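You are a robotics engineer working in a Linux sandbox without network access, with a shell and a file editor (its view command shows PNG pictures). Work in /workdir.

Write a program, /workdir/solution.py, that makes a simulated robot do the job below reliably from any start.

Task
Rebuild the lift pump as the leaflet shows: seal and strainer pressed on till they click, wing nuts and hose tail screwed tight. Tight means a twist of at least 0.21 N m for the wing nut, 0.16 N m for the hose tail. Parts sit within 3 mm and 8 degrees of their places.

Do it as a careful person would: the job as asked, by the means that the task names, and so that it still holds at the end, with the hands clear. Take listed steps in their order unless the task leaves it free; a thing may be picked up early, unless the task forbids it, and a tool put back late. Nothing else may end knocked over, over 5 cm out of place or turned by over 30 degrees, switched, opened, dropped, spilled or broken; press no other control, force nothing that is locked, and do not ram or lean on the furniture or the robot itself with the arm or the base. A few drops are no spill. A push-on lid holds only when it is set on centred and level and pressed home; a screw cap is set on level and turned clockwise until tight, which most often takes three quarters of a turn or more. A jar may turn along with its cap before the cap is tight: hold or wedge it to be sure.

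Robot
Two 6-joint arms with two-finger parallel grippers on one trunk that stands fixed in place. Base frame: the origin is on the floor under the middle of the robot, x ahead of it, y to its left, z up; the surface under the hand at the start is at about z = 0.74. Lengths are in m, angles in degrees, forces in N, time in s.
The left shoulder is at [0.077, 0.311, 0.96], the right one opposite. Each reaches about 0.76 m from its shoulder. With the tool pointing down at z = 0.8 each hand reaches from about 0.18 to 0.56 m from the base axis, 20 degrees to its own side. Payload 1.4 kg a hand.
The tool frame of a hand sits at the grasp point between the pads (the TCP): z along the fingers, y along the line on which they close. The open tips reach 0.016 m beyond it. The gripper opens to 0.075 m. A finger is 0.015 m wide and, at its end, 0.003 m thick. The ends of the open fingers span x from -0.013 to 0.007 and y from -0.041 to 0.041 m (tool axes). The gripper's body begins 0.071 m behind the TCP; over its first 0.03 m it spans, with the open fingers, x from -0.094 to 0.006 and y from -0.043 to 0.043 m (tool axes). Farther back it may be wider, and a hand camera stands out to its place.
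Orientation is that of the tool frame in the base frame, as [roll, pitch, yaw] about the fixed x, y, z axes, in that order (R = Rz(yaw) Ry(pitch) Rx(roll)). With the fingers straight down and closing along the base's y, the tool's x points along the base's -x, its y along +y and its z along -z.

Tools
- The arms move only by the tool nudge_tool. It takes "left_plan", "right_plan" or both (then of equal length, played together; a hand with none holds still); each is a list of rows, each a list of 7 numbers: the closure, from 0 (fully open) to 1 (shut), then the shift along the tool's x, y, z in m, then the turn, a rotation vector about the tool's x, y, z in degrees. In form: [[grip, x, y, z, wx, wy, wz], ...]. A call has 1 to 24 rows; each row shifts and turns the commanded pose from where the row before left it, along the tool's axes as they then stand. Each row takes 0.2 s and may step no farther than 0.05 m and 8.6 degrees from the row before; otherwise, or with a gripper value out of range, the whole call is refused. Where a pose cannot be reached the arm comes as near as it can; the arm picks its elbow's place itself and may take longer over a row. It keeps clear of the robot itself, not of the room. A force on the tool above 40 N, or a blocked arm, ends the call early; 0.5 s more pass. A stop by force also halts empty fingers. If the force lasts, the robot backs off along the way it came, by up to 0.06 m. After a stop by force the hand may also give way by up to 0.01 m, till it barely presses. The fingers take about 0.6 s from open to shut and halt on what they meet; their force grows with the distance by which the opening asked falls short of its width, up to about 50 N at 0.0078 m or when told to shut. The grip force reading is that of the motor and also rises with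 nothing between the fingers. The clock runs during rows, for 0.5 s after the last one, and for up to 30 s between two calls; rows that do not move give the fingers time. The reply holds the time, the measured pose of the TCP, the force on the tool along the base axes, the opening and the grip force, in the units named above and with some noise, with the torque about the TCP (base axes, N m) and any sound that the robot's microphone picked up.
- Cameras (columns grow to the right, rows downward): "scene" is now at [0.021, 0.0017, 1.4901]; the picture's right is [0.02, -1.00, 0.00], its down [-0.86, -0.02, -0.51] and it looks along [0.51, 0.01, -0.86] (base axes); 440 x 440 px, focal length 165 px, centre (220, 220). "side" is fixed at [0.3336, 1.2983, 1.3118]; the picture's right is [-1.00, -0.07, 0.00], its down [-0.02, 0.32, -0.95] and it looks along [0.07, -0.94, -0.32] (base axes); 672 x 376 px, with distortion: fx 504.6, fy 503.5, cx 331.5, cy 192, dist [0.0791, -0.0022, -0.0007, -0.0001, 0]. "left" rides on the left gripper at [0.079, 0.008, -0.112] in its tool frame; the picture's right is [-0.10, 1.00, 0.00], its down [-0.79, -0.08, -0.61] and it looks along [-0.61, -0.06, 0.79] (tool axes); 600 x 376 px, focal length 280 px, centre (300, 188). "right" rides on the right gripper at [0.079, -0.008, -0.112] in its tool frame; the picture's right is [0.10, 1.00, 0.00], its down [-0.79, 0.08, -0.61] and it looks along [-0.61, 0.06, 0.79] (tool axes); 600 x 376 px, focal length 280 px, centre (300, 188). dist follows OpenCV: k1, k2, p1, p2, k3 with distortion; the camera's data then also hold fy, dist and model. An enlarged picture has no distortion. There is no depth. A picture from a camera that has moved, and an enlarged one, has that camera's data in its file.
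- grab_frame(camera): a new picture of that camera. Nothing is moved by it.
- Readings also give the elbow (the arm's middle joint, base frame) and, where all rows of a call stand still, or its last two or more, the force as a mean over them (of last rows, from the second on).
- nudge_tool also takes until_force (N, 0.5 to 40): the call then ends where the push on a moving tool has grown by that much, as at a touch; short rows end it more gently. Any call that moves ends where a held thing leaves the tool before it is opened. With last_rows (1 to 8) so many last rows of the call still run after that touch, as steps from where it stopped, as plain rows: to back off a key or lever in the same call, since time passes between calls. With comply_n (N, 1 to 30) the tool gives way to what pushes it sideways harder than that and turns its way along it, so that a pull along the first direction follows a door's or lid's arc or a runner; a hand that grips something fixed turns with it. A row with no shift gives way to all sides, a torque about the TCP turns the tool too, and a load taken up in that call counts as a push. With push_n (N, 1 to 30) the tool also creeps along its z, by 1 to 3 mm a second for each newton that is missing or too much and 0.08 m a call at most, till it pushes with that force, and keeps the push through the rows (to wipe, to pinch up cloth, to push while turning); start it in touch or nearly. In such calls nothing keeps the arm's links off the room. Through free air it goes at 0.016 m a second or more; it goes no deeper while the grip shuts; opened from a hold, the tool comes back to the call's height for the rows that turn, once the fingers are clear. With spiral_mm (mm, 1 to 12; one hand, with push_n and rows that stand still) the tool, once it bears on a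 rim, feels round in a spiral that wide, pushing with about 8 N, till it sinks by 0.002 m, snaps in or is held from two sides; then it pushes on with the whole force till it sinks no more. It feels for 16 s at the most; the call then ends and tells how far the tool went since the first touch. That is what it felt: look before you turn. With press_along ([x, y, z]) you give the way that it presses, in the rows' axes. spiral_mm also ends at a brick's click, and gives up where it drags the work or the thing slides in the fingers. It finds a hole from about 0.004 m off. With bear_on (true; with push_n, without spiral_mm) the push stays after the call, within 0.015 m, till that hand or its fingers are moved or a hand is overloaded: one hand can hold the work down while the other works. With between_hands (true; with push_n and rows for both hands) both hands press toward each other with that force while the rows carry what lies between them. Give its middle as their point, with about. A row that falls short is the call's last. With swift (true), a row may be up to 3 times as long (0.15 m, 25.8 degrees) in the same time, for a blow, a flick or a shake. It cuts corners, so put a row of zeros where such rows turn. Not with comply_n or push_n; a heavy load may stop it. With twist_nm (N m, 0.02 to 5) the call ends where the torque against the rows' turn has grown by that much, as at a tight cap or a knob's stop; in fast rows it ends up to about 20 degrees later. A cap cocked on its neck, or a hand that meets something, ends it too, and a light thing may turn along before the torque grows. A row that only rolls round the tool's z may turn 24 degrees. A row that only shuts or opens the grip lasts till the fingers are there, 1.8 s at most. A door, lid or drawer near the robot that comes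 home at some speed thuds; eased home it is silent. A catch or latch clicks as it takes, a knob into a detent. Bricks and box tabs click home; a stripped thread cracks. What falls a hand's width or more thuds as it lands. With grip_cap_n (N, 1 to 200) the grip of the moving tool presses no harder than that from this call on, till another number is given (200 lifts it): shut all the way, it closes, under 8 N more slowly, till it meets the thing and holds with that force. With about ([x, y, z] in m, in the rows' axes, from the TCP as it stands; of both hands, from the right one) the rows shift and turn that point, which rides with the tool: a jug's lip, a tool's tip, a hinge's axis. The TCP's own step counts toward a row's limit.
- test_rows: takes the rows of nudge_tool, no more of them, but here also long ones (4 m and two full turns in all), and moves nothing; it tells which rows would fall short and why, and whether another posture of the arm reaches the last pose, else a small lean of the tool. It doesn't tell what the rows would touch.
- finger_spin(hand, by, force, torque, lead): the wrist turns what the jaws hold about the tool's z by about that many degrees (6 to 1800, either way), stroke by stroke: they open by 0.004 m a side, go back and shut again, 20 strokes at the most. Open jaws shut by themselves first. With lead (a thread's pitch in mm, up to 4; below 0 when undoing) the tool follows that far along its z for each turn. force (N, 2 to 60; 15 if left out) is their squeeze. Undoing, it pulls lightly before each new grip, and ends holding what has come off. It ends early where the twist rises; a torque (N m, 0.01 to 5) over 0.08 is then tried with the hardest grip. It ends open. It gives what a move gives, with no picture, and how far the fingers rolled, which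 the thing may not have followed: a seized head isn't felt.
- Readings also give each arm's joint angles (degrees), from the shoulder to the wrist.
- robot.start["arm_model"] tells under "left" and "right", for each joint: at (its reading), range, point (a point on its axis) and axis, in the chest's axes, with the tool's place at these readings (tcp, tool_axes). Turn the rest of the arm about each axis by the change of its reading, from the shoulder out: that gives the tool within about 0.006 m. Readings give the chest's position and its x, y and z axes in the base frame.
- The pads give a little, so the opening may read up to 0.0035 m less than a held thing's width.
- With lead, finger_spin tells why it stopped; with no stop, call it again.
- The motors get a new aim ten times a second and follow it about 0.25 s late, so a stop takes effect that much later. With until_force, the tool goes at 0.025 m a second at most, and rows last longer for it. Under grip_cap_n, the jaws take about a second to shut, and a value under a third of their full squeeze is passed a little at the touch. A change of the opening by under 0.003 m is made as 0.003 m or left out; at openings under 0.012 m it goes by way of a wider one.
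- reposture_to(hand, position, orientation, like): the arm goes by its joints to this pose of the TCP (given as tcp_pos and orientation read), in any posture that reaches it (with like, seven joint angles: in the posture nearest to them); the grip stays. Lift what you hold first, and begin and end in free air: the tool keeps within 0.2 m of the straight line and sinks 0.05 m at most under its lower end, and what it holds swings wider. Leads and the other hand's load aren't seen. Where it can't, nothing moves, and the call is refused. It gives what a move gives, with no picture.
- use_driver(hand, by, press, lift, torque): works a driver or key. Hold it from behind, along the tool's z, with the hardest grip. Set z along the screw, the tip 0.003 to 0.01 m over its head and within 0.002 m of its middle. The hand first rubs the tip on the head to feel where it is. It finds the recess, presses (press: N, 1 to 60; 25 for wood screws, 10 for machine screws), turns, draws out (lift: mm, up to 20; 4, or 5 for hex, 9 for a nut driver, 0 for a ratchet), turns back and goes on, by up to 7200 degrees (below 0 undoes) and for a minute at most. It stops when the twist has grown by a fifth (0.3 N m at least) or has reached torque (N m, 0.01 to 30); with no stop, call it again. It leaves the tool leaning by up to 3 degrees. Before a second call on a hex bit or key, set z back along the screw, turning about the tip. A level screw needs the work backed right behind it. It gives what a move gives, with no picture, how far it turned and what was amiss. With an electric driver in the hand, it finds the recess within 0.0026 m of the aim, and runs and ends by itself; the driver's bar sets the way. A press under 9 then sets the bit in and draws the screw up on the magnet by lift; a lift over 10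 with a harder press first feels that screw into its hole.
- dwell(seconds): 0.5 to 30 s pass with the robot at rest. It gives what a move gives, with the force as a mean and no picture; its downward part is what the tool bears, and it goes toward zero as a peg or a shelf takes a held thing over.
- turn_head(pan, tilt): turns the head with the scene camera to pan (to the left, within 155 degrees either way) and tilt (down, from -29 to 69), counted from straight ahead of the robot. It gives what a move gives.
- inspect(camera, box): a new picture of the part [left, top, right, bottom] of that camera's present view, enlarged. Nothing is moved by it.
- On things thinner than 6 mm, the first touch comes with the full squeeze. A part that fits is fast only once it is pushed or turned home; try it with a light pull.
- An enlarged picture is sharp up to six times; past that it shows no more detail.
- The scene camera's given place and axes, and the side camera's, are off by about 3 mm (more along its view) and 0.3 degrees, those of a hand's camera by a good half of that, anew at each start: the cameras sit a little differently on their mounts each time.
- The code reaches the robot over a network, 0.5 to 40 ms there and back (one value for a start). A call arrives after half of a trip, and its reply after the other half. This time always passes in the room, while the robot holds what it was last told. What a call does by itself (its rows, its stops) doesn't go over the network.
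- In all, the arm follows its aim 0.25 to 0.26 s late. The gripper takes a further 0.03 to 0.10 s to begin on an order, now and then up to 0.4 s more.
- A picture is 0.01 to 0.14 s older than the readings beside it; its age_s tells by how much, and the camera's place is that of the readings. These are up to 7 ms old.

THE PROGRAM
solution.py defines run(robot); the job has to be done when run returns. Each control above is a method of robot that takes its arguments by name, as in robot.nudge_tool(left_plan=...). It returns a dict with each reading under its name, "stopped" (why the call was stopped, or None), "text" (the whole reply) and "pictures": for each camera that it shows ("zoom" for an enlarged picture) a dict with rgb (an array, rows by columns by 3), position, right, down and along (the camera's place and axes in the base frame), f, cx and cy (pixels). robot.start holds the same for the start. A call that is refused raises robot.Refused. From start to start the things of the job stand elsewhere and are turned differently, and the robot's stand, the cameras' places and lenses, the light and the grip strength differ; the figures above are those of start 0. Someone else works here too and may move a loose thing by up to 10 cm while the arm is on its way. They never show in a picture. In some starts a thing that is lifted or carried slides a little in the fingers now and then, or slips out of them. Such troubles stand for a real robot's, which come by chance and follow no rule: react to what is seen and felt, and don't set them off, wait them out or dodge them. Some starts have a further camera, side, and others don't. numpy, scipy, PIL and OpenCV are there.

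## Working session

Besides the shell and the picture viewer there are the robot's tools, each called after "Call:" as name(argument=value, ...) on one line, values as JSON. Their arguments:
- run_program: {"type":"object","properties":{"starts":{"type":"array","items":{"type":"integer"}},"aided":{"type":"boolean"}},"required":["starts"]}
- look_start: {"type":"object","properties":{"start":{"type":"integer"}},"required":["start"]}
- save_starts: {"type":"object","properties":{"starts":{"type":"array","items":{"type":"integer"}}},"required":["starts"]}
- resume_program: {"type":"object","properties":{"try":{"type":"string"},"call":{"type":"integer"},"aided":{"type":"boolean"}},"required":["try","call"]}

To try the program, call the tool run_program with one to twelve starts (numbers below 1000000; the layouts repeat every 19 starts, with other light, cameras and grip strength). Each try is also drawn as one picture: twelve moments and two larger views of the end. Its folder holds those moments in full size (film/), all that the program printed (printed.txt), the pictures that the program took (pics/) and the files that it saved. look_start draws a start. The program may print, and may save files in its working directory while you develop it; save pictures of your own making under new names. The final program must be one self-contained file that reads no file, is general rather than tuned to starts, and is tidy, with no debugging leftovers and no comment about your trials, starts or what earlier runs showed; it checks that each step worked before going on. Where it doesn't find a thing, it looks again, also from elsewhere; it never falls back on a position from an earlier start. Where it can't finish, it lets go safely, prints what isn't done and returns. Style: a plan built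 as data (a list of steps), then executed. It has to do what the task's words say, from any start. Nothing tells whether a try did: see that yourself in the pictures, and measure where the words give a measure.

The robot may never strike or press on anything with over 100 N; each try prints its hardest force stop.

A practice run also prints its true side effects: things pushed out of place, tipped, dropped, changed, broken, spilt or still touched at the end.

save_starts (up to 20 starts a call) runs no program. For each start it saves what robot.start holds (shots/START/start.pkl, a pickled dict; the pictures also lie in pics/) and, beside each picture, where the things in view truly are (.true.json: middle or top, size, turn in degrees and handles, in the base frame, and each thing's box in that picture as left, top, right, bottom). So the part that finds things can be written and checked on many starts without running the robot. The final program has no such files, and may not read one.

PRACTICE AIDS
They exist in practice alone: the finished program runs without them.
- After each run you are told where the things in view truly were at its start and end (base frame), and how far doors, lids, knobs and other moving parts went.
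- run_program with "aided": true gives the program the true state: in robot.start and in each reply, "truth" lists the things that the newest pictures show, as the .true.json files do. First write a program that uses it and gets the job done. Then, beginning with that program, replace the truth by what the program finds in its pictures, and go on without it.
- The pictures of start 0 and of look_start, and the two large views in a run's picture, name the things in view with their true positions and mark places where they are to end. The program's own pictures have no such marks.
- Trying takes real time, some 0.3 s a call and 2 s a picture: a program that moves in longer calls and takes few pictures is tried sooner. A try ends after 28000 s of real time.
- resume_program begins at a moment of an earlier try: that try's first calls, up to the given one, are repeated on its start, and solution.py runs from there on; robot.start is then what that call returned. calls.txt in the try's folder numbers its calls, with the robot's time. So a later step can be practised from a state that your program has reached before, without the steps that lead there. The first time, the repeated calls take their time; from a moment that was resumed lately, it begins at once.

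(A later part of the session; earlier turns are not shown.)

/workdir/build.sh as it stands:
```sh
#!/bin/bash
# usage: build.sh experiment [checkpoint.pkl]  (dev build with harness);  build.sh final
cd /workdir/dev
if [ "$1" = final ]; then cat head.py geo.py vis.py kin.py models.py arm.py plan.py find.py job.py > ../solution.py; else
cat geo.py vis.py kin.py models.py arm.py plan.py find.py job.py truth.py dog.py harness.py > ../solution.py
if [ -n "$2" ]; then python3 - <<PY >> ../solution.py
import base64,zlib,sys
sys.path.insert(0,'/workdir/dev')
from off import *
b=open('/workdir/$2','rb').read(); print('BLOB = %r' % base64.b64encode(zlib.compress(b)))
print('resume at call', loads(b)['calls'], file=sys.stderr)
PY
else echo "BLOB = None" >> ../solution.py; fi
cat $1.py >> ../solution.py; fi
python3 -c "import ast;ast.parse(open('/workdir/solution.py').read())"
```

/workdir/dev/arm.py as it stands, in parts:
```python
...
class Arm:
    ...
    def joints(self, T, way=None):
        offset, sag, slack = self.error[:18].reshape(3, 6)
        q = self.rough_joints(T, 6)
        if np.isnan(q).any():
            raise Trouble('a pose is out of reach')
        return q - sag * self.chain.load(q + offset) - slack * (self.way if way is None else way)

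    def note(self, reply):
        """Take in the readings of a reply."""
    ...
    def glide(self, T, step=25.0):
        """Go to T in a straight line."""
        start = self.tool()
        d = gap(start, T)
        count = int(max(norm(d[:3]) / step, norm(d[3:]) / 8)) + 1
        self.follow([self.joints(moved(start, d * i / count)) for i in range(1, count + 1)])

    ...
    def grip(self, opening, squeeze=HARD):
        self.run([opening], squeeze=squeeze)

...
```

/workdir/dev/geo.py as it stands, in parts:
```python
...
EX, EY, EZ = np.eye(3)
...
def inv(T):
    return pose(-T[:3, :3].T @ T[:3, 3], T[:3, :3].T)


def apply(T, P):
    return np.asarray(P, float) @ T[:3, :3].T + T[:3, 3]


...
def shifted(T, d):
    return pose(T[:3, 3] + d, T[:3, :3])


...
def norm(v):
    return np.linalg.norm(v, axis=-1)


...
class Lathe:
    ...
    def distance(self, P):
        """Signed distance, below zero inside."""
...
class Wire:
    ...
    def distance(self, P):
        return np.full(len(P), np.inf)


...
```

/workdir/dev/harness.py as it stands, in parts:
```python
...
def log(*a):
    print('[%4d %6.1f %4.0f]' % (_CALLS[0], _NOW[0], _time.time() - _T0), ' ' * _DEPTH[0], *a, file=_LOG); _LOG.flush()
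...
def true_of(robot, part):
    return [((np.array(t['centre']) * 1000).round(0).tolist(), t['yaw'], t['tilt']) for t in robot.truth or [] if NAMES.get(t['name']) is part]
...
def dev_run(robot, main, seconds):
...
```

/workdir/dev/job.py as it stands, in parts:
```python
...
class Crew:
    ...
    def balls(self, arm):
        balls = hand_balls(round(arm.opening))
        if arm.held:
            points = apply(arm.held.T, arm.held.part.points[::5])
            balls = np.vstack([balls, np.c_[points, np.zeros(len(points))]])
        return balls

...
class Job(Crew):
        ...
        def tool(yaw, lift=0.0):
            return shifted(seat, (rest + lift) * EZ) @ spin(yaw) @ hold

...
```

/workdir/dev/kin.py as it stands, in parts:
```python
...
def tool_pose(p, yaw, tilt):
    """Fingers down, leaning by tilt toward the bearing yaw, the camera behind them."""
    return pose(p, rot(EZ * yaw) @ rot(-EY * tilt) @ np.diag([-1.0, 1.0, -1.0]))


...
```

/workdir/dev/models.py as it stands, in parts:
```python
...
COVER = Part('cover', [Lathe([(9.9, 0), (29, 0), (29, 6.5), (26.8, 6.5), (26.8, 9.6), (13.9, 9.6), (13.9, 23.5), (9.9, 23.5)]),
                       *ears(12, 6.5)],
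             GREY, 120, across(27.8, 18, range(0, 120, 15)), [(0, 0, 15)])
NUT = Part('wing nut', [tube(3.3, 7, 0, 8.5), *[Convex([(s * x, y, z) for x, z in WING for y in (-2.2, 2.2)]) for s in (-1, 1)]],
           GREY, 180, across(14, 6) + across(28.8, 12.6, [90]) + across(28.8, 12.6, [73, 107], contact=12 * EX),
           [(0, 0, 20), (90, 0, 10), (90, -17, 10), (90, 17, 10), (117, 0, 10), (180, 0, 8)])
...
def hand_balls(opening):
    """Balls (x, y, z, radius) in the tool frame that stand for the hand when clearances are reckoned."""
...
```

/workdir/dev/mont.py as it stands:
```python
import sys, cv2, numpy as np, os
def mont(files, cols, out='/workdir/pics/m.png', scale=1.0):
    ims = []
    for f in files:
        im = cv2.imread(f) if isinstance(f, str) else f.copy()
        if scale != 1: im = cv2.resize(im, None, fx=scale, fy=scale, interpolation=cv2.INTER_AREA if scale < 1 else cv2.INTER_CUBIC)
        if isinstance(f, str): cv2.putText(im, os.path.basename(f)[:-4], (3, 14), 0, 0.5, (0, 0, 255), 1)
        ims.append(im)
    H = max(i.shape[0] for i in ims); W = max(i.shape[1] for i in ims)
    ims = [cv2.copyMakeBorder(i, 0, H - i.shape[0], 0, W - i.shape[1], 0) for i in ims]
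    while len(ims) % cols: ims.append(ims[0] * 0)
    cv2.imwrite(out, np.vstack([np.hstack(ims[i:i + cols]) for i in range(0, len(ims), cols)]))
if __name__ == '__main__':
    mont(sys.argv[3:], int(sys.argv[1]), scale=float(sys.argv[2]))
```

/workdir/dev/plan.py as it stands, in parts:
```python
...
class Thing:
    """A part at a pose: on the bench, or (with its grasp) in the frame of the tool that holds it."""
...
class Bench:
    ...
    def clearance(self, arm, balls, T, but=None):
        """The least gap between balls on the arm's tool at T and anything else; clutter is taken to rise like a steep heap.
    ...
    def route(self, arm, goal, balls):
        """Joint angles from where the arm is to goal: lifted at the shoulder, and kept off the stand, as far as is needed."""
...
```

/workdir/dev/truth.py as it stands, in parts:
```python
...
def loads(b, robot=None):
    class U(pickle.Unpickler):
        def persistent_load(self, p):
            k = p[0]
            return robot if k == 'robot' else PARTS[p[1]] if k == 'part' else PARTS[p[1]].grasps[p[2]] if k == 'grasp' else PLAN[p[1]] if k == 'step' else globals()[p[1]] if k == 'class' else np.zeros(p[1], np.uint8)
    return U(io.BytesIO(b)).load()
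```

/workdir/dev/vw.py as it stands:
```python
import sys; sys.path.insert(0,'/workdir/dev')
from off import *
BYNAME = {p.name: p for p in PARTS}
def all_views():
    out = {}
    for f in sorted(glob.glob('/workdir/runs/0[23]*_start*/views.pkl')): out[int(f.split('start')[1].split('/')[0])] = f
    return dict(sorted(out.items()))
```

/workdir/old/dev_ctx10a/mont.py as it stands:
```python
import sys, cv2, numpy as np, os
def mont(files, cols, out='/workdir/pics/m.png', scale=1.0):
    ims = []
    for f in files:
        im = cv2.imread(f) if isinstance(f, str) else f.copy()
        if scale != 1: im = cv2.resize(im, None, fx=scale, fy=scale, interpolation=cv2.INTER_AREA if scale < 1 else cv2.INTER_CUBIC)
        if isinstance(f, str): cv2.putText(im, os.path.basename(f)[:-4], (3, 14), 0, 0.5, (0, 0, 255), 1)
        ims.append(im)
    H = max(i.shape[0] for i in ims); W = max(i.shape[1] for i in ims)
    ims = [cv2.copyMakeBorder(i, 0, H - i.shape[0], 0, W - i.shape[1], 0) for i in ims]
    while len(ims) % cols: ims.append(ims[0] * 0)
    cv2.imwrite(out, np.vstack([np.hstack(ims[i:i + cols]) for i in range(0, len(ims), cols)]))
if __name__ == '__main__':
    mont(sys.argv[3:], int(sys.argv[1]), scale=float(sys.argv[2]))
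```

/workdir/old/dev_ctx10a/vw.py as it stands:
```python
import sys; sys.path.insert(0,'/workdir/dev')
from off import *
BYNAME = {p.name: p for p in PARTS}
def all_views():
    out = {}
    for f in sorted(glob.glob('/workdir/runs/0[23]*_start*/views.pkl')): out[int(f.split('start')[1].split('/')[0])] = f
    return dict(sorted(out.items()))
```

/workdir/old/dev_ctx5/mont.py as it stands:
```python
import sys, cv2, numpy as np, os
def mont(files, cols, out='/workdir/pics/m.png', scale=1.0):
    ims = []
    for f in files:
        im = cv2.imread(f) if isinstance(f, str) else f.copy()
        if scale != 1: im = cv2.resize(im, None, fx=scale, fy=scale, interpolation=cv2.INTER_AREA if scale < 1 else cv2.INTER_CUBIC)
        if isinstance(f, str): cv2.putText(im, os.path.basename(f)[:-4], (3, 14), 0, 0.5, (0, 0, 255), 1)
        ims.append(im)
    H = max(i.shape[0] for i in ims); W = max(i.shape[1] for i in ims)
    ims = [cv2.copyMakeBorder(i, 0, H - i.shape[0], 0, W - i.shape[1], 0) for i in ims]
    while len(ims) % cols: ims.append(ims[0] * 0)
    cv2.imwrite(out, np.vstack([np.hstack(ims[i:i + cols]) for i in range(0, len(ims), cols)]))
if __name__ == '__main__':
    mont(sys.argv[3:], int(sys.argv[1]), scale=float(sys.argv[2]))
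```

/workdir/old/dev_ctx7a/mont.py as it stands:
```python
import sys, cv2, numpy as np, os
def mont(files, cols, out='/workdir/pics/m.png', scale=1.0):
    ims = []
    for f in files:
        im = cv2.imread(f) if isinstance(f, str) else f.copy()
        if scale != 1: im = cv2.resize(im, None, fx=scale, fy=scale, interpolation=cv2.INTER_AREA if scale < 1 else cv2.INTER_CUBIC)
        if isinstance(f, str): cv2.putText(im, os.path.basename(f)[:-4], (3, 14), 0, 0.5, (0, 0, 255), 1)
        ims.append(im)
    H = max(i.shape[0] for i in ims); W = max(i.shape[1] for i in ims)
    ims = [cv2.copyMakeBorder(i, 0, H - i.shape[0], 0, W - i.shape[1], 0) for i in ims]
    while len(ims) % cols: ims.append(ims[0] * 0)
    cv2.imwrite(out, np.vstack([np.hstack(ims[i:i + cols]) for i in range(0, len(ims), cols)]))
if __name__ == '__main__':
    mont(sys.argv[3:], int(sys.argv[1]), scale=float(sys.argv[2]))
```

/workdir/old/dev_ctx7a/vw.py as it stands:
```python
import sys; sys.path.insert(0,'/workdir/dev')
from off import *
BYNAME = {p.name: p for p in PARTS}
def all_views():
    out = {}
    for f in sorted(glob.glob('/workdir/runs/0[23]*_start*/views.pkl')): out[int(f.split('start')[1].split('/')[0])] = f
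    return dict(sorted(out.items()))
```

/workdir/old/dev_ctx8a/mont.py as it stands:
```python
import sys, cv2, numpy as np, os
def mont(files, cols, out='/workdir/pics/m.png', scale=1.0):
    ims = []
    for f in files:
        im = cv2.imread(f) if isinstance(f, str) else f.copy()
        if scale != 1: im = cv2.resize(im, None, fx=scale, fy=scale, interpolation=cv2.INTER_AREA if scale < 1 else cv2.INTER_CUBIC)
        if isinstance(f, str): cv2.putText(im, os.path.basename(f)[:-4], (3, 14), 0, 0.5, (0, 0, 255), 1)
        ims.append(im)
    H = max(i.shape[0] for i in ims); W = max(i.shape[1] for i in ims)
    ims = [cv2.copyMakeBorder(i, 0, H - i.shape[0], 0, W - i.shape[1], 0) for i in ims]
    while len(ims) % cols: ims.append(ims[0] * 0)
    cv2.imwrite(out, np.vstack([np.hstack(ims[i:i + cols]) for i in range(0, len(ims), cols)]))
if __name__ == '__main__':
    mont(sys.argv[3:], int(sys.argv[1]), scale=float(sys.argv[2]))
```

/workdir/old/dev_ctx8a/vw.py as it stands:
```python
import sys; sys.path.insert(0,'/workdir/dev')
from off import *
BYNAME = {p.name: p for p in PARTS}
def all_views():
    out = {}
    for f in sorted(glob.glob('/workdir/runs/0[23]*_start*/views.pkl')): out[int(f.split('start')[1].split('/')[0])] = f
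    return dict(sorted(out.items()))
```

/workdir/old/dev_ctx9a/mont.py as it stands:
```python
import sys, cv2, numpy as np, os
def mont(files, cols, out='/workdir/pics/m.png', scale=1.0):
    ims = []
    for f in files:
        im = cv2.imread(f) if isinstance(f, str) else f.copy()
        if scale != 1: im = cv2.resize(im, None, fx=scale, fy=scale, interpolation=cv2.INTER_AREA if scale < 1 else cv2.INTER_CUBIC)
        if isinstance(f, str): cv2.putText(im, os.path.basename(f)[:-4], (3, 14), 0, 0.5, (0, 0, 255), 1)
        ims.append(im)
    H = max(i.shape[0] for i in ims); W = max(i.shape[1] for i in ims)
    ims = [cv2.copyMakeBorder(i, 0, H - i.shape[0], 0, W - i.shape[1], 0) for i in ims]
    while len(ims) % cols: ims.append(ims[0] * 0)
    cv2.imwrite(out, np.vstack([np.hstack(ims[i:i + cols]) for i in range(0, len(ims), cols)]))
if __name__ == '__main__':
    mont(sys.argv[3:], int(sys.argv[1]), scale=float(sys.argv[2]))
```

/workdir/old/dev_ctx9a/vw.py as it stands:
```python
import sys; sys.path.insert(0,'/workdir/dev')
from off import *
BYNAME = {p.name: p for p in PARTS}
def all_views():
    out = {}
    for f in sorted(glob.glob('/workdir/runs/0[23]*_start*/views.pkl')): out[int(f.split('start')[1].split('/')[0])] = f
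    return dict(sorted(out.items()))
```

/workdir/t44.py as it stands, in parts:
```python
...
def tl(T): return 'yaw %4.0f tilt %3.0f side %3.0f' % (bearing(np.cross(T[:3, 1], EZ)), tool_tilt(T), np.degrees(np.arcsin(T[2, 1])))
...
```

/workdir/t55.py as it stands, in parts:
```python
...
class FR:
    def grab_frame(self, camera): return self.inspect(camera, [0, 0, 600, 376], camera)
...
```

```bash
cd /workdir; d=runs/036_start40; ls $d/pics | grep -v json | tr '\n' ' ' | cut -c1-2500; echo; head -185 $d/calls.txt | grep -c "grab\|inspect"; ls $d/film
```

```text
000_left.png 000_right.png 000_scene.png 000_side.png 004_scene.png 005_zoom.png 006_zoom.png 007_zoom.png 008_zoom.png 009_zoom.png 010_zoom.png 013_zoom.png 014_left.png 015_zoom.png 017_left.png 018_zoom.png 021_left.png 022_zoom.png 024_left.png 025_zoom.png 026_left.png 030_zoom.png 031_right.png 032_zoom.png 035_right.png 036_zoom.png 038_right.png 039_zoom.png 042_right.png 043_zoom.png 044_right.png 046_right.png 047_zoom.png 048_zoom.png 052_zoom.png 055_zoom.png 060_zoom.png 063_zoom.png 064_zoom.png 066_zoom.png 067_zoom.png 075_zoom.png 076_zoom.png 080_zoom.png 095_zoom.png 096_zoom.png 1004_zoom.png 1005_zoom.png 1007_zoom.png 1008_zoom.png 100_left.png 1018_zoom.png 1019_zoom.png 101_zoom.png 1021_zoom.png 1022_zoom.png 102_zoom.png 1030_zoom.png 1031_zoom.png 1033_zoom.png 1034_zoom.png 1043_right.png 1044_zoom.png 1053_zoom.png 1054_zoom.png 1056_right.png 1057_zoom.png 1058_zoom.png 1061_zoom.png 1065_zoom.png 1069_zoom.png 1071_zoom.png 1072_zoom.png 1074_zoom.png 1075_zoom.png 1087_zoom.png 1088_zoom.png 108_zoom.png 1090_zoom.png 1091_zoom.png 1100_zoom.png 1101_zoom.png 1103_zoom.png 1104_zoom.png 1115_zoom.png 1116_zoom.png 1118_zoom.png 1119_zoom.png 111_zoom.png 1133_right.png 1134_zoom.png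 1143_zoom.png 1144_zoom.png 1146_right.png 1147_zoom.png 1148_zoom.png 1151_zoom.png 1154_zoom.png 1158_zoom.png 115_zoom.png 1160_zoom.png 1161_zoom.png 1163_zoom.png 1164_zoom.png 1175_zoom.png 1176_zoom.png 1178_zoom.png 1179_zoom.png 1189_zoom.png 118_zoom.png 1190_zoom.png 1192_zoom.png 1193_zoom.png 119_zoom.png 1202_zoom.png 1203_zoom.png 1205_zoom.png 1206_zoom.png 1216_right.png 1217_zoom.png 121_zoom.png 1226_zoom.png 1227_zoom.png 1229_right.png 122_zoom.png 1230_zoom.png 1231_zoom.png 1234_zoom.png 1237_zoom.png 1241_zoom.png 1244_zoom.png 1245_zoom.png 1247_zoom.png 1248_zoom.png 1260_zoom.png 1261_zoom.png 1263_zoom.png 1264_zoom.png 1272_zoom.png 1273_zoom.png 1275_zoom.png 1276_zoom.png 1287_zoom.png 1288_zoom.png 1290_zoom.png 1291_zoom.png 1302_right.png 1303_zoom.png 136_zoom.png 137_zoom.png 141_left.png 142_zoom.png 143_zoom.png 146_zoom.png 149_zoom.png 153_zoom.png 155_zoom.png 156_zoom.png 158_zoom.png 159_zoom.png 170_zoom.png 171_zoom.png 176_right.png 177_zoom.png 178_zoom.png 182_zoom.png 185_zoom.png 188_zoom.png 190_zoom.png 191_zoom.png 193_zoom.png 194_zoom.png 206_zoom.png 207_zoom.png 210_right.png 211_zoom.png 212_zoom.png 215_zoom.png 219_zoom.png 224_zoom.png 226_right.png 227_zoom.png 236_right.png 237_zoom.

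79
00_0s.png
01_76s.png
02_114s.png
03_185s.png
04_286s.png
05_404s.png
06_618s.png
07_806s.png
08_993s.png
09_1222s.png
10_1429s.png
11_1675s.png
```

```bash
cd /workdir; d=runs/036_start40/pics; ls $d | grep -v json | awk -F_ '$1>=237 && $1<=262' | tr '\n' ' '; python3 dev/mont.py 3 0.7 $d/210_right.png $d/211_zoom.png $d/226_right.png $d/227_zoom.png $d/236_right.png $d/237_zoom.png
```

```text
237_zoom.png 238_zoom.png 241_zoom.png 245_zoom.png 249_zoom.png 251_zoom.png 252_zoom.png 254_zoom.png 255_zoom.png 
```

View /workdir/pics/m.png

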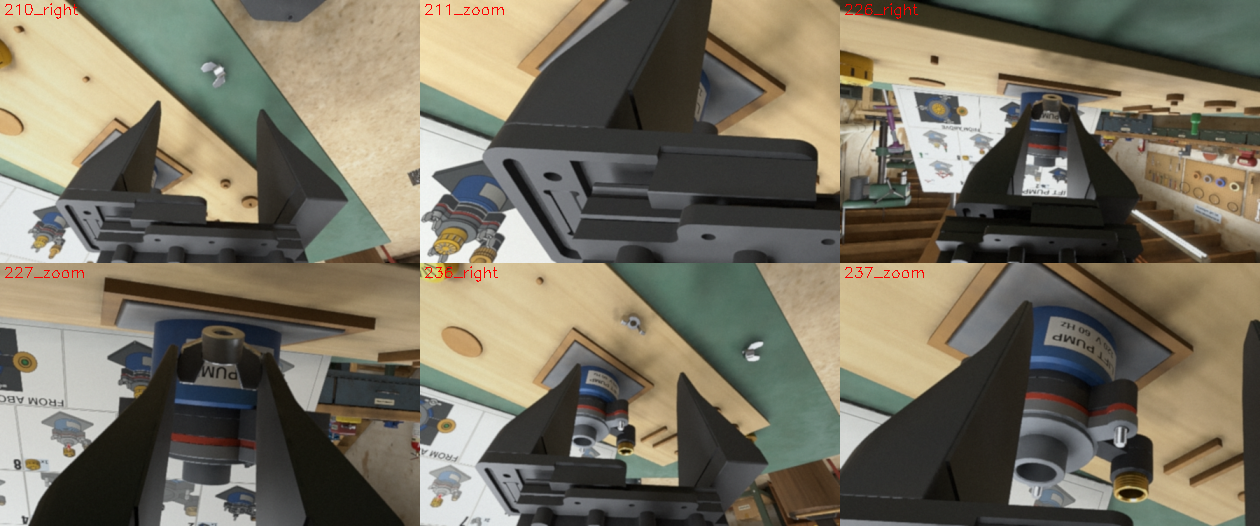

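```bash
cd /workdir; d=runs/036_start40/pics; python3 dev/mont.py 3 0.7 $d/241_zoom.png $d/245_zoom.png $d/249_zoom.png $d/251_zoom.png $d/254_zoom.png $d/../film/04_286s.png
```

```text
(no output)
```

View /workdir/pics/m.png

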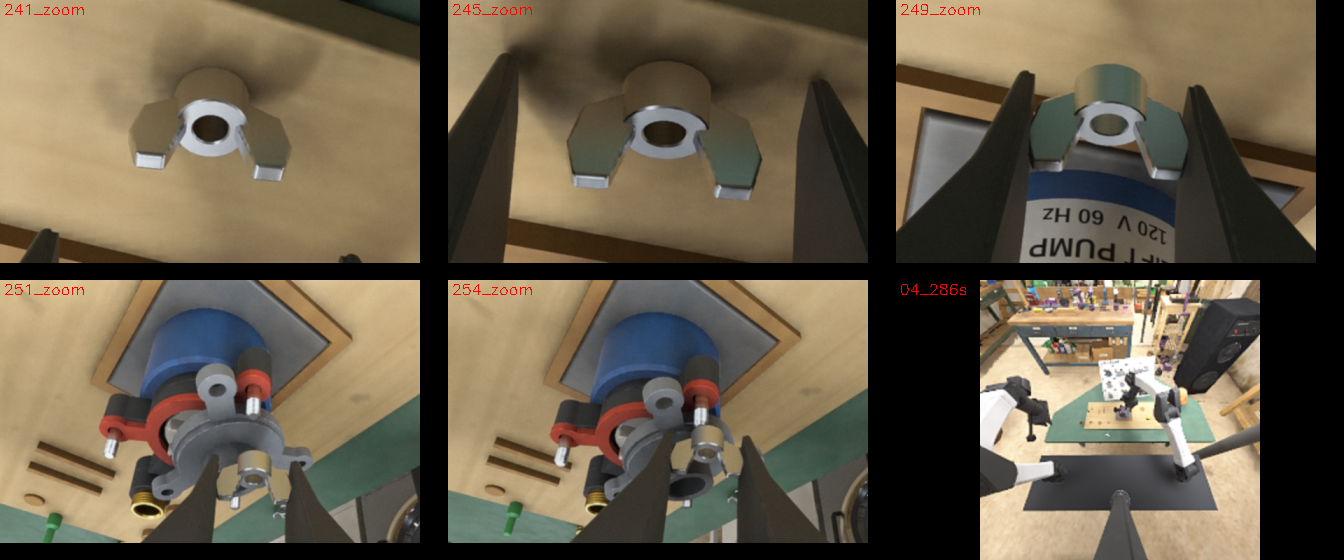

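```bash
cd /workdir; export OMP_NUM_THREADS=1; cat > t69.py <<'E'
from t44 import *
job = loads(open('runs/036_start40/ck_4_0.pkl','rb').read())['job']; b = job.bench; arm = job.arms[1]
b.loose = [t for t in b.loose if t.part is not NUT]
H = loads(open('runs/036_start40/o044_heldwingnut.pkl','rb').read())
arm.held = Thing(NUT, H['T'][0], H['extra']['grasp']); arm.opening = 28.4
def show(a, goal, balls):
    arm.q = arm.aim = a
    path = b.route(arm, goal, balls)
    print('path', np.array(path).round(0))
    for p, q in zip([arm.q, *path], path):
        for x in np.linspace(p, q, int(norm(q - p) / 3) + 2)[1:]:
            T = arm.tool(x); P = apply(T, balls[:, :3])
            g = COVER.shape.distance(apply(inv(b.built[-1].T), P)) - balls[:, 3]; k = g.argmin()
            print(T[:3, 3].round(), tl(T), 'clear %.1f cover %.1f' % (b.clearance(arm, balls, T), g[k]), balls[k].round(), P[k].round())
T0 = tool_pose((385, -53, 770.5), 12, 21)
for dz in (0, 20, 40):
    for op in (45, 28):
        P = apply(shifted(T0, dz * EZ), hand_balls(op)[:, :3]); g = COVER.shape.distance(apply(inv(b.built[-1].T), P)) - hand_balls(op)[:, 3]; k = g.argmin(); print(dz, op, g[k].round(1), hand_balls(op)[k], P[k].round())
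show(arm.joints(shifted(T0, 40 * EZ)), arm.joints(tool_pose((497.8, -77.6, 879), 122, 21)), job.balls(arm))
E
python3 t69.py
```

```text
0 45 10.8 [-88.69  22.5  -45.     2.9 ] [446. -17. 844.]
0 28 10.9 [-88.69  14.   -45.     2.9 ] [447. -25. 844.]
20 45 17.3 [-70.97  22.5  -35.     2.43] [433. -20. 849.]
20 28 20.1 [-70.97  14.   -35.     2.43] [435. -28. 849.]
40 45 26.4 [-55.03  22.5  -26.     2.  ] [421. -22. 854.]
40 28 28.3 [-55.03  14.   -26.     2.  ] [423. -31. 854.]
path [[  40.   24.  110.   19.   99.   24.]
 [  25.   51.   46.   76.   68. -100.]
 [  25.   54.   46.   76.   68. -100.]]
[388. -51. 820.] yaw   12 tilt  22 side   1 clear 31.1 cover 31.4 [-46.  14. -26.   2.] [417. -31. 862.]
[390. -48. 830.] yaw   12 tilt  24 side   1 clear 33.2 cover 31.2 [-41.  14. -18.   2.] [417. -29. 863.]
[392. -49. 831.] yaw   14 tilt  23 side   1 clear 32.3 cover 31.9 [-41.  14. -18.   2.] [418. -29. 864.]
[394. -50. 833.] yaw   16 tilt  22 side   0 clear 32.3 cover 32.6 [-34.  14. -18.   2.] [414. -30. 862.]
[396. -51. 834.] yaw   18 tilt  22 side  -0 clear 31.1 cover 31.6 [-34.  14. -18.   2.] [416. -30. 863.]
[398. -52. 835.] yaw   20 tilt  21 side  -1 clear 29.9 cover 31.8 [-30.  14. -11.   1.] [416. -30. 856.]
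[401. -53. 836.] yaw   22 tilt  21 side  -1 clear 28.8 cover 31.1 [-30.  14. -11.   1.] [418. -30. 857.]
[403. -53. 838.] yaw   25 tilt  20 side  -2 clear 29.6 cover 30.4 [-30.  14. -11.   1.] [419. -30. 858.]
[405. -54. 839.] yaw   27 tilt  20 side  -2 clear 29.7 cover 29.7 [-30.  14. -11.   1.] [421. -30. 859.]
[407. -55. 841.] yaw   29 tilt  19 side  -2 clear 29.1 cover 28.5 [-30.  21. -11.   1.] [419. -24. 860.]
[410. -56. 842.] yaw   31 tilt  18 side  -3 clear 28.5 cover 28.5 [-25.  20.  -5.   1.] [418. -27. 854.]
[412. -57. 843.] yaw   33 tilt  18 side  -3 clear 28.3 cover 28.3 [-25.  20.  -5.   1.] [420. -27. 855.]
[415. -58. 845.] yaw   35 tilt  17 side  -3 clear 28.1 cover 28.1 [-25.  20.  -5.   1.] [421. -28. 856.]
[417. -59. 846.] yaw   37 tilt  17 side  -3 clear 27.9 cover 27.9 [-25.  20.  -5.   1.] [423. -29. 857.]
[419. -60. 848.] yaw   40 tilt  16 side  -3 clear 27.8 cover 27.8 [-25.  20.  -5.   1.] [424. -29. 859.]
[422. -61. 849.] yaw   42 tilt  16 side  -3 clear 28.4 cover 28.4 [-25.  20.  -5.   1.] [425. -30. 860.]
[424. -62. 851.] yaw   44 tilt  15 side  -3 clear 29.7 cover 29.7 [-25.  20.  -5.   1.] [427. -31. 861.]
[427. -63. 852.] yaw   46 tilt  15 side  -3 clear 30.8 cover 30.8 [-21.  19.   0.   1.] [427. -34. 857.]
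[429. -64. 854.] yaw   48 tilt  14 side  -3 clear 30.4 cover 30.4 [-11. -17.  12.   0.] [452. -65. 846.]
[432. -65. 855.] yaw   50 tilt  14 side  -3 clear 29.4 cover 29.4 [ -9. -17.  14.   0.] [454. -66. 845.]
[435. -65. 857.] yaw   52 tilt  14 side  -3 clear 27.6 cover 27.6 [-18. -19.   4.   1.] [461. -62. 858.]
[437. -66. 858.] yaw   55 tilt  13 side  -3 clear 27.0 cover 27.0 [-15. -18.   8.   0.] [461. -64. 855.]
[440. -67. 860.] yaw   57 tilt  13 side  -3 clear 25.4 cover 25.4 [-15. -18.   8.   0.] [464. -64. 856.]
[442. -68. 861.] yaw   59 tilt  13 side  -3 clear 23.9 cover 23.9 [-11. -17.  12.   0.] [465. -65. 853.]
[445. -69. 863.] yaw   61 tilt  13 side  -3 clear 22.6 cover 22.6 [ -9. -17.  14.   0.] [466. -67. 851.]
[448. -70. 864.] yaw   63 tilt  12 side  -2 clear 20.7 cover 20.7 [ -8. -17.  16.   0.] [468. -67. 851.]
[450. -70. 866.] yaw   65 tilt  12 side  -2 clear 20.9 cover 20.9 [ -3. -17.  16.   0.] [468. -72. 851.]
[453. -71. 867.] yaw   67 tilt  12 side  -2 clear 20.9 cover 20.9 [  6. -17.  16.   0.] [468. -80. 851.]
[455. -72. 869.] yaw   69 tilt  12 side  -2 clear 21.9 cover 21.9 [  6. -14.  16.   0.] [468. -79. 852.]
[458. -73. 870.] yaw   72 tilt  12 side  -2 clear 23.3 cover 23.3 [  6. -14.  16.   0.] [471. -79. 854.]
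[460. -73. 872.] yaw   74 tilt  12 side  -1 clear 22.7 cover 22.7 [-3. -4. 20.  0.] [467. -68. 853.]
[463. -74. 873.] yaw   76 tilt  12 side  -1 clear 22.4 cover 24.1 [-3. -4. 20.  0.] [469. -69. 855.]
[465. -75. 875.] yaw   78 tilt  12 side  -1 clear 22.2 cover 25.5 [-3. -4. 20.  0.] [472. -69. 856.]
[468. -75. 876.] yaw   80 tilt  12 side  -1 clear 22.2 cover 26.9 [-3.  5. 19.  0.] [464. -68. 857.]
[470. -76. 877.] yaw   82 tilt  12 side  -1 clear 22.6 cover 28.3 [-3.  5. 19.  0.] [466. -69. 859.]
[473. -76. 879.] yaw   84 tilt  13 side  -0 clear 23.2 cover 28.8 [ -8. -17.  16.   0.] [491. -67. 865.]
[475. -77. 880.] yaw   86 tilt  13 side  -0 clear 24.1 cover 29.3 [ -8. -17.  16.   0.] [493. -67. 866.]
[478. -77. 881.] yaw   88 tilt  13 side  -0 clear 25.2 cover 30.0 [ -8. -17.  16.   0.] [495. -66. 868.]
[480. -78. 883.] yaw   90 tilt  13 side  -0 clear 26.5 cover 30.7 [ -8. -17.  16.   0.] [496. -66. 869.]
[481. -78. 884.] yaw   92 tilt  14 side   0 clear 27.4 cover 31.4 [ -8. -17.  16.   0.] [498. -66. 870.]
[483. -78. 885.] yaw   94 tilt  14 side   0 clear 28.4 cover 32.1 [ -8. -17.  16.   0.] [499. -65. 872.]
[485. -78. 887.] yaw   96 tilt  14 side   0 clear 29.4 cover 32.9 [ -8. -17.  16.   0.] [500. -65. 873.]
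[486. -78. 888.] yaw   98 tilt  15 side   0 clear 30.5 cover 33.7 [ -8. -17.  16.   0.] [501. -64. 874.]
[488. -78. 889.] yaw  101 tilt  15 side   0 clear 31.7 cover 34.6 [ -8. -17.  16.   0.] [502. -63. 876.]
[489. -78. 890.] yaw  103 tilt  16 side  -0 clear 32.9 cover 35.5 [ -8. -17.  16.   0.] [503. -63. 877.]
[491. -78. 892.] yaw  105 tilt  16 side  -0 clear 34.2 cover 36.3 [-3. -4. 20.  0.] [493. -69. 874.]
[492. -78. 893.] yaw  107 tilt  17 side  -0 clear 35.5 cover 37.1 [-3. -4. 20.  0.] [494. -69. 875.]
[493. -78. 894.] yaw  109 tilt  17 side  -0 clear 36.9 cover 37.8 [-3. -4. 20.  0.] [495. -69. 876.]
[494. -78. 895.] yaw  110 tilt  18 side  -1 clear 38.2 cover 38.6 [-3. -4. 20.  0.] [496. -68. 878.]
[496. -78. 897.] yaw  112 tilt  18 side  -1 clear 39.4 cover 39.4 [-3. -4. 20.  0.] [497. -68. 879.]
[497. -77. 898.] yaw  114 tilt  19 side  -1 clear 40.2 cover 40.2 [-3. -4. 20.  0.] [497. -67. 880.]
[498. -77. 899.] yaw  116 tilt  19 side  -2 clear 41.1 cover 41.1 [-3. -4. 20.  0.] [498. -67. 882.]
[499. -77. 901.] yaw  118 tilt  20 side  -2 clear 42.0 cover 42.0 [-3. -4. 20.  0.] [499. -66. 883.]
[500. -76. 902.] yaw  120 tilt  20 side  -2 clear 43.0 cover 43.0 [-3. -4. 20.  0.] [499. -66. 885.]
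[500. -76. 903.] yaw  122 tilt  21 side  -3 clear 44.0 cover 44.0 [-3. -4. 20.  0.] [500. -65. 886.]
[499. -77. 891.] yaw  122 tilt  21 side  -1 clear 34.0 cover 34.3 [-3. -4. 20.  0.] [498. -66. 874.]
[498. -78. 879.] yaw  122 tilt  21 side   0 clear 22.0 cover 24.5 [ -8. -17.  16.   0.] [505. -58. 867.]
```

```bash
cd /workdir; cat > dev/x23.py <<'E'
def main(job):
    arm = job.arms[1]; r = job.robot
    def show(tag):
        rep = r.grab_frame(camera='scene'); arm.note(rep)
        log(tag, tl(arm.tool()), true_of(r, COVER), rep['right_wrist_force'])
    show('start'); arm.aim = arm.q; arm.closure = 1.0
    goal = arm.joints(tool_pose((497.8, -77.6, 879), 122, 21)); q0 = arm.q; top = goal - 3 * np.eye(6)[1]
    for s in np.linspace(0, 1, 9)[1:]:
        arm.run([q0 - 3 * np.eye(6)[1] + (goal - q0) * s]); show('%.2f' % s)
    arm.run([goal]); show('end')
def run(robot): dev_run(robot, main, 600)
E
./build.sh x23 runs/036_start40/ck_4_0.pkl; sed -n '219,223p' runs/036_start40/calls.txt
```

```text
219 273.7 s nudge_tool
220 275.1 s nudge_tool
221 275.1 s inspect
222 280.1 s nudge_tool
223 280.1 s inspectresume at call 182
```

Call:
resume_program(try="runs/036_start40", call=221, aided=true)

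```text
start 40: the program ran to its end; ended at 275 s after 1 calls; force stops 0; side effects: pump nut is still touched; picture: runs/037_start40/film.png
truly, at the start (base frame, m): pump impeller middle [0.42, 0.15, 0.769], turned -90.0 degrees; pump gasket middle [0.53, 0.134, 0.764], turned -90.0 degrees; pump cover middle [0.367, -0.227, 0.766], turned 114.0 degrees; valve poppet middle [0.519, 0.246, 0.773], turned -74.0 degrees; shaft seal middle [0.42, 0.085, 0.765], turned -90.0 degrees; wing nut middle [0.325, 0.088, 0.747], turned -122.0 degrees; wing nut middle [0.442, -0.339, 0.747], turned 68.0 degrees; wing nut middle [0.32, -0.054, 0.747], turned 82.0 degrees; inlet strainer middle [0.46, -0.215, 0.765], turned 76.0 degrees; hose tail middle [0.421, 0.287, 0.758], turned -1.0 degrees; pump motor middle [0.495, -0.02, 0.797], turned -90.0 degrees; lift pump kit board middle [0.495, -0.03, 0.753], turned -90.0 degrees
truly, at the end (base frame, m): pump impeller middle [0.495, -0.031, 0.826], turned -92.0 degrees; pump gasket middle [0.496, -0.041, 0.822], turned -90.0 degrees; pump cover middle [0.472, -0.043, 0.835], turned -168.0 degrees; valve poppet middle [0.519, 0.246, 0.773], turned -74.0 degrees; shaft seal middle [0.495, -0.03, 0.814], turned -99.0 degrees; wing nut middle [0.325, 0.088, 0.747], turned -122.0 degrees; wing nut middle [0.442, -0.339, 0.747], turned 68.0 degrees; wing nut middle [0.387, -0.051, 0.799], turned 102.0 degrees; inlet strainer middle [0.46, -0.215, 0.765], turned 76.0 degrees; hose tail middle [0.421, 0.287, 0.758], turned -1.0 degrees; pump motor middle [0.495, -0.02, 0.797], turned -90.0 degrees; lift pump kit board middle [0.495, -0.03, 0.753], turned -90.0 degrees; lift pump leaflet middle [0.766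, -0.064, 0.873], turned -81.0 degrees
  show('start'); arm.aim = arm.q; arm.closure = 1.0
    ~~~~^^^^^^^^^
  File "solution.py", line 2218, in show
    rep = r.grab_frame(camera='scene'); arm.note(rep)
                                        ~~~~~~~~^^^^^
  File "solution.py", line 766, in note
    q = self.chain.inverse(read_pose(reply, self.hand))
                           ~~~~~~~~~^^^^^^^^^^^^^^^^^^
  File "solution.py", line 445, in read_pose
    R = Rotation.from_euler('xyz', reply[hand + '_orientation'], degrees=True).as_matrix()
                                   ~~~~~^^^^^^^^^^^^^^^^^^^^^^^
KeyError: 'right_orientation'
```

```bash
cd /workdir; printf 'def run(robot):\n    pass\n' > solution.py; sed -n '205,220p' runs/036_start40/calls.txt | tr '\n' ';'
```

```text
205 258.9 s nudge_tool;206 260.2 s nudge_tool;207 261.8 s nudge_tool;208 264.4 s nudge_tool;209 264.4 s grab_frame;210 264.4 s inspect;211 264.6 s inspect;212 267.3 s nudge_tool;213 269.2 s nudge_tool;214 269.2 s inspect;215 270.7 s nudge_tool;216 272.0 s nudge_tool;217 272.0 s inspect;218 272.8 s nudge_tool;219 273.7 s nudge_tool;220 275.1 s nudge_tool;
```

Call:
resume_program(try="runs/036_start40", call=214)

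```text
start 40: the program ran to its end; ended at 269 s after 0 calls; force stops 0; side effects: none; picture: runs/038_start40/film.png
truly, at the start (base frame, m): pump impeller middle [0.42, 0.15, 0.769], turned -90.0 degrees; pump gasket middle [0.53, 0.134, 0.764], turned -90.0 degrees; pump cover middle [0.367, -0.227, 0.766], turned 114.0 degrees; valve poppet middle [0.519, 0.246, 0.773], turned -74.0 degrees; shaft seal middle [0.42, 0.085, 0.765], turned -90.0 degrees; wing nut middle [0.325, 0.088, 0.747], turned -122.0 degrees; wing nut middle [0.442, -0.339, 0.747], turned 68.0 degrees; wing nut middle [0.32, -0.054, 0.747], turned 82.0 degrees; inlet strainer middle [0.46, -0.215, 0.765], turned 76.0 degrees; hose tail middle [0.421, 0.287, 0.758], turned -1.0 degrees; pump motor middle [0.495, -0.02, 0.797], turned -90.0 degrees; lift pump kit board middle [0.495, -0.03, 0.753], turned -90.0 degrees
truly, at the end (base frame, m): pump impeller middle [0.495, -0.03, 0.826], turned -92.0 degrees; pump gasket middle [0.495, -0.042, 0.822], turned -90.0 degrees; pump cover middle [0.485, -0.025, 0.836], turned 150.0 degrees; valve poppet middle [0.519, 0.246, 0.773], turned -74.0 degrees; shaft seal middle [0.495, -0.03, 0.814], turned -99.0 degrees; wing nut middle [0.325, 0.088, 0.747], turned -122.0 degrees; wing nut middle [0.442, -0.339, 0.747], turned 68.0 degrees; wing nut middle [0.39, -0.051, 0.763], turned 102.0 degrees; inlet strainer middle [0.46, -0.215, 0.765], turned 76.0 degrees; hose tail middle [0.421, 0.287, 0.758], turned -1.0 degrees; pump motor middle [0.495, -0.02, 0.797], turned -90.0 degrees; lift pump kit board middle [0.495, -0.03, 0.753], turned -90.0 degrees; lift pump leaflet middle [0.766, -0.064, 0.873], turned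 -81.0 degrees
```

Call:
resume_program(try="runs/036_start40", call=219)

```text
start 40: the program ran to its end; ended at 274 s after 0 calls; force stops 0; side effects: pump board is still touched; pump nut is still touched; picture: runs/039_start40/film.png
truly, at the start (base frame, m): pump impeller middle [0.42, 0.15, 0.769], turned -90.0 degrees; pump gasket middle [0.53, 0.134, 0.764], turned -90.0 degrees; pump cover middle [0.367, -0.227, 0.766], turned 114.0 degrees; valve poppet middle [0.519, 0.246, 0.773], turned -74.0 degrees; shaft seal middle [0.42, 0.085, 0.765], turned -90.0 degrees; wing nut middle [0.325, 0.088, 0.747], turned -122.0 degrees; wing nut middle [0.442, -0.339, 0.747], turned 68.0 degrees; wing nut middle [0.32, -0.054, 0.747], turned 82.0 degrees; inlet strainer middle [0.46, -0.215, 0.765], turned 76.0 degrees; hose tail middle [0.421, 0.287, 0.758], turned -1.0 degrees; pump motor middle [0.495, -0.02, 0.797], turned -90.0 degrees; lift pump kit board middle [0.495, -0.03, 0.753], turned -90.0 degrees
truly, at the end (base frame, m): pump gasket middle [0.496, -0.041, 0.822], turned -90.0 degrees; pump cover middle [0.472, -0.043, 0.835], turned -168.0 degrees; valve poppet middle [0.519, 0.246, 0.773], turned -74.0 degrees; wing nut middle [0.325, 0.088, 0.747], turned -122.0 degrees; wing nut middle [0.442, -0.339, 0.747], turned 68.0 degrees; wing nut middle [0.39, -0.049, 0.764], turned 102.0 degrees; inlet strainer middle [0.46, -0.215, 0.765], turned 76.0 degrees; hose tail middle [0.421, 0.287, 0.758], turned -1.0 degrees; pump motor middle [0.495, -0.02, 0.797], turned -90.0 degrees; lift pump kit board middle [0.495, -0.03, 0.753], turned -90.0 degrees; lift pump leaflet middle [0.766, -0.064, 0.873], turned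 -81.0 degrees
```

```bash
cd /workdir; cat > dev/x23.py <<'E'
def main(job):
    arm = job.arms[1]; r = job.robot
    def show(tag):
        rep = arm.note(r.dwell(seconds=0.5)); r.grab_frame(camera='scene'); r.grab_frame(camera='side') if 'side' in _PICS else None
        log(tag, tl(arm.tool()), true_of(r, COVER), rep['right_wrist_force'])
    _PICS = ['side']
    show('start'); arm.aim = arm.q; arm.closure = 1 - 45 / 75
    T = tool_pose((385, -53, 770.5), 12, 21)
    for dz in (40, 33, 26, 20, 15, 10, 5, 0):
        arm.glide(shifted(T, dz * EZ)); show(dz)
    arm.grip(0); show('grip')
def run(robot): dev_run(robot, main, 600)
E
./build.sh x23 runs/036_start40/ck_4_0.pkl
```

```text
resume at call 182
```

Call:
resume_program(try="runs/036_start40", call=214, aided=true)

```text
start 40: the program ran to its end; ended at 288 s after 39 calls; force stops 0; side effects: pump nut is still touched; picture: runs/040_start40/film.png
truly, at the start (base frame, m): pump impeller middle [0.42, 0.15, 0.769], turned -90.0 degrees; pump gasket middle [0.53, 0.134, 0.764], turned -90.0 degrees; pump cover middle [0.367, -0.227, 0.766], turned 114.0 degrees; valve poppet middle [0.519, 0.246, 0.773], turned -74.0 degrees; shaft seal middle [0.42, 0.085, 0.765], turned -90.0 degrees; wing nut middle [0.325, 0.088, 0.747], turned -122.0 degrees; wing nut middle [0.442, -0.339, 0.747], turned 68.0 degrees; wing nut middle [0.32, -0.054, 0.747], turned 82.0 degrees; inlet strainer middle [0.46, -0.215, 0.765], turned 76.0 degrees; hose tail middle [0.421, 0.287, 0.758], turned -1.0 degrees; pump motor middle [0.495, -0.02, 0.797], turned -90.0 degrees; lift pump kit board middle [0.495, -0.03, 0.753], turned -90.0 degrees
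truly, at the end (base frame, m): pump gasket middle [0.495, -0.042, 0.822], turned -90.0 degrees; pump cover middle [0.485, -0.025, 0.836], turned 150.0 degrees; valve poppet middle [0.519, 0.246, 0.773], turned -74.0 degrees; wing nut middle [0.325, 0.088, 0.747], turned -122.0 degrees; wing nut middle [0.442, -0.339, 0.747], turned 68.0 degrees; wing nut middle [0.391, -0.053, 0.764], turned 102.0 degrees; inlet strainer middle [0.46, -0.215, 0.765], turned 76.0 degrees; hose tail middle [0.421, 0.287, 0.758], turned -1.0 degrees; pump motor middle [0.495, -0.02, 0.797], turned -90.0 degrees; lift pump kit board middle [0.495, -0.03, 0.753], turned -90.0 degrees; lift pump leaflet middle [0.766, -0.064, 0.873], turned -81.0 degrees
```

```bash
cd /workdir; cut -c1-220 runs/040_start40/log.txt; ls runs/040_start40/pics | grep png | tr '\n' ' '
```

```text
[ 185  270.3    2]  start p [382.7 -52.8 813.5] yaw 14 tilt 20 side -0 [([485.0, -25.0, 836.0], 150.0, 0)] [-0.2, -0.7, -0.6]
[ 189  272.4    4]  40 p [386.6 -53.7 810. ] yaw 12 tilt 21 side -0 [([485.0, -25.0, 836.0], 150.0, 0)] [1.0, 1.1, -0.6]
[ 193  274.3    6]  33 p [386.6 -52.8 805.3] yaw 12 tilt 22 side 0 [([485.0, -25.0, 836.0], 150.0, 0)] [-0.3, -0.4, 1.2]
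[ 197  276.3    8]  26 p [386.9 -52.8 799. ] yaw 12 tilt 22 side 0 [([485.0, -25.0, 836.0], 150.0, 0)] [0.0, 0.0, 0.8]
[ 201  278.2   10]  20 p [386.1 -52.5 791.9] yaw 12 tilt 21 side 0 [([485.0, -25.0, 836.0], 150.0, 0)] [0.4, -0.5, 0.8]
[ 205  280.1   12]  15 p [385.2 -53.2 787.1] yaw 12 tilt 21 side 0 [([485.0, -25.0, 836.0], 150.0, 0)] [-0.2, -0.2, 0.4]
[ 209  282.1   14]  10 p [385.9 -51.9 781.8] yaw 12 tilt 22 side 0 [([485.0, -25.0, 836.0], 150.0, 0)] [0.4, -0.1, 0.8]
[ 213  284.0   16]  5 p [386.4 -50.9 777.3] yaw 12 tilt 22 side 0 [([485.0, -25.0, 836.0], 150.0, 0)] [0.5, -0.2, 0.0]
[ 217  285.9   26]  0 p [384.8 -51.6 771.4] yaw 12 tilt 21 side 0 [([485.0, -25.0, 836.0], 150.0, 0)] [-0.4, -0.4, 2.1]
[ 218  287.4   34]  grip right 0.0 -> 28.7
[ 221  288.4   40]  grip p [385.6 -53.1 771.3] yaw 12 tilt 21 side -0 [([485.0, -25.0, 836.0], 150.0, 0)] [-1.2, -0.7, 1.3]
[ 221  288.4   40]  END
243_zoom.png 245_scene.png 246_side.png 249_scene.png 250_side.png 253_scene.png 254_side.png 257_scene.png 258_side.png 261_scene.png 262_side.png 265_scene.png 266_side.png 269_scene.png 270_side.png 273_scene.png 274_side.png 277_scene.png 278_side.png 281_scene.png 282_side.png 
```

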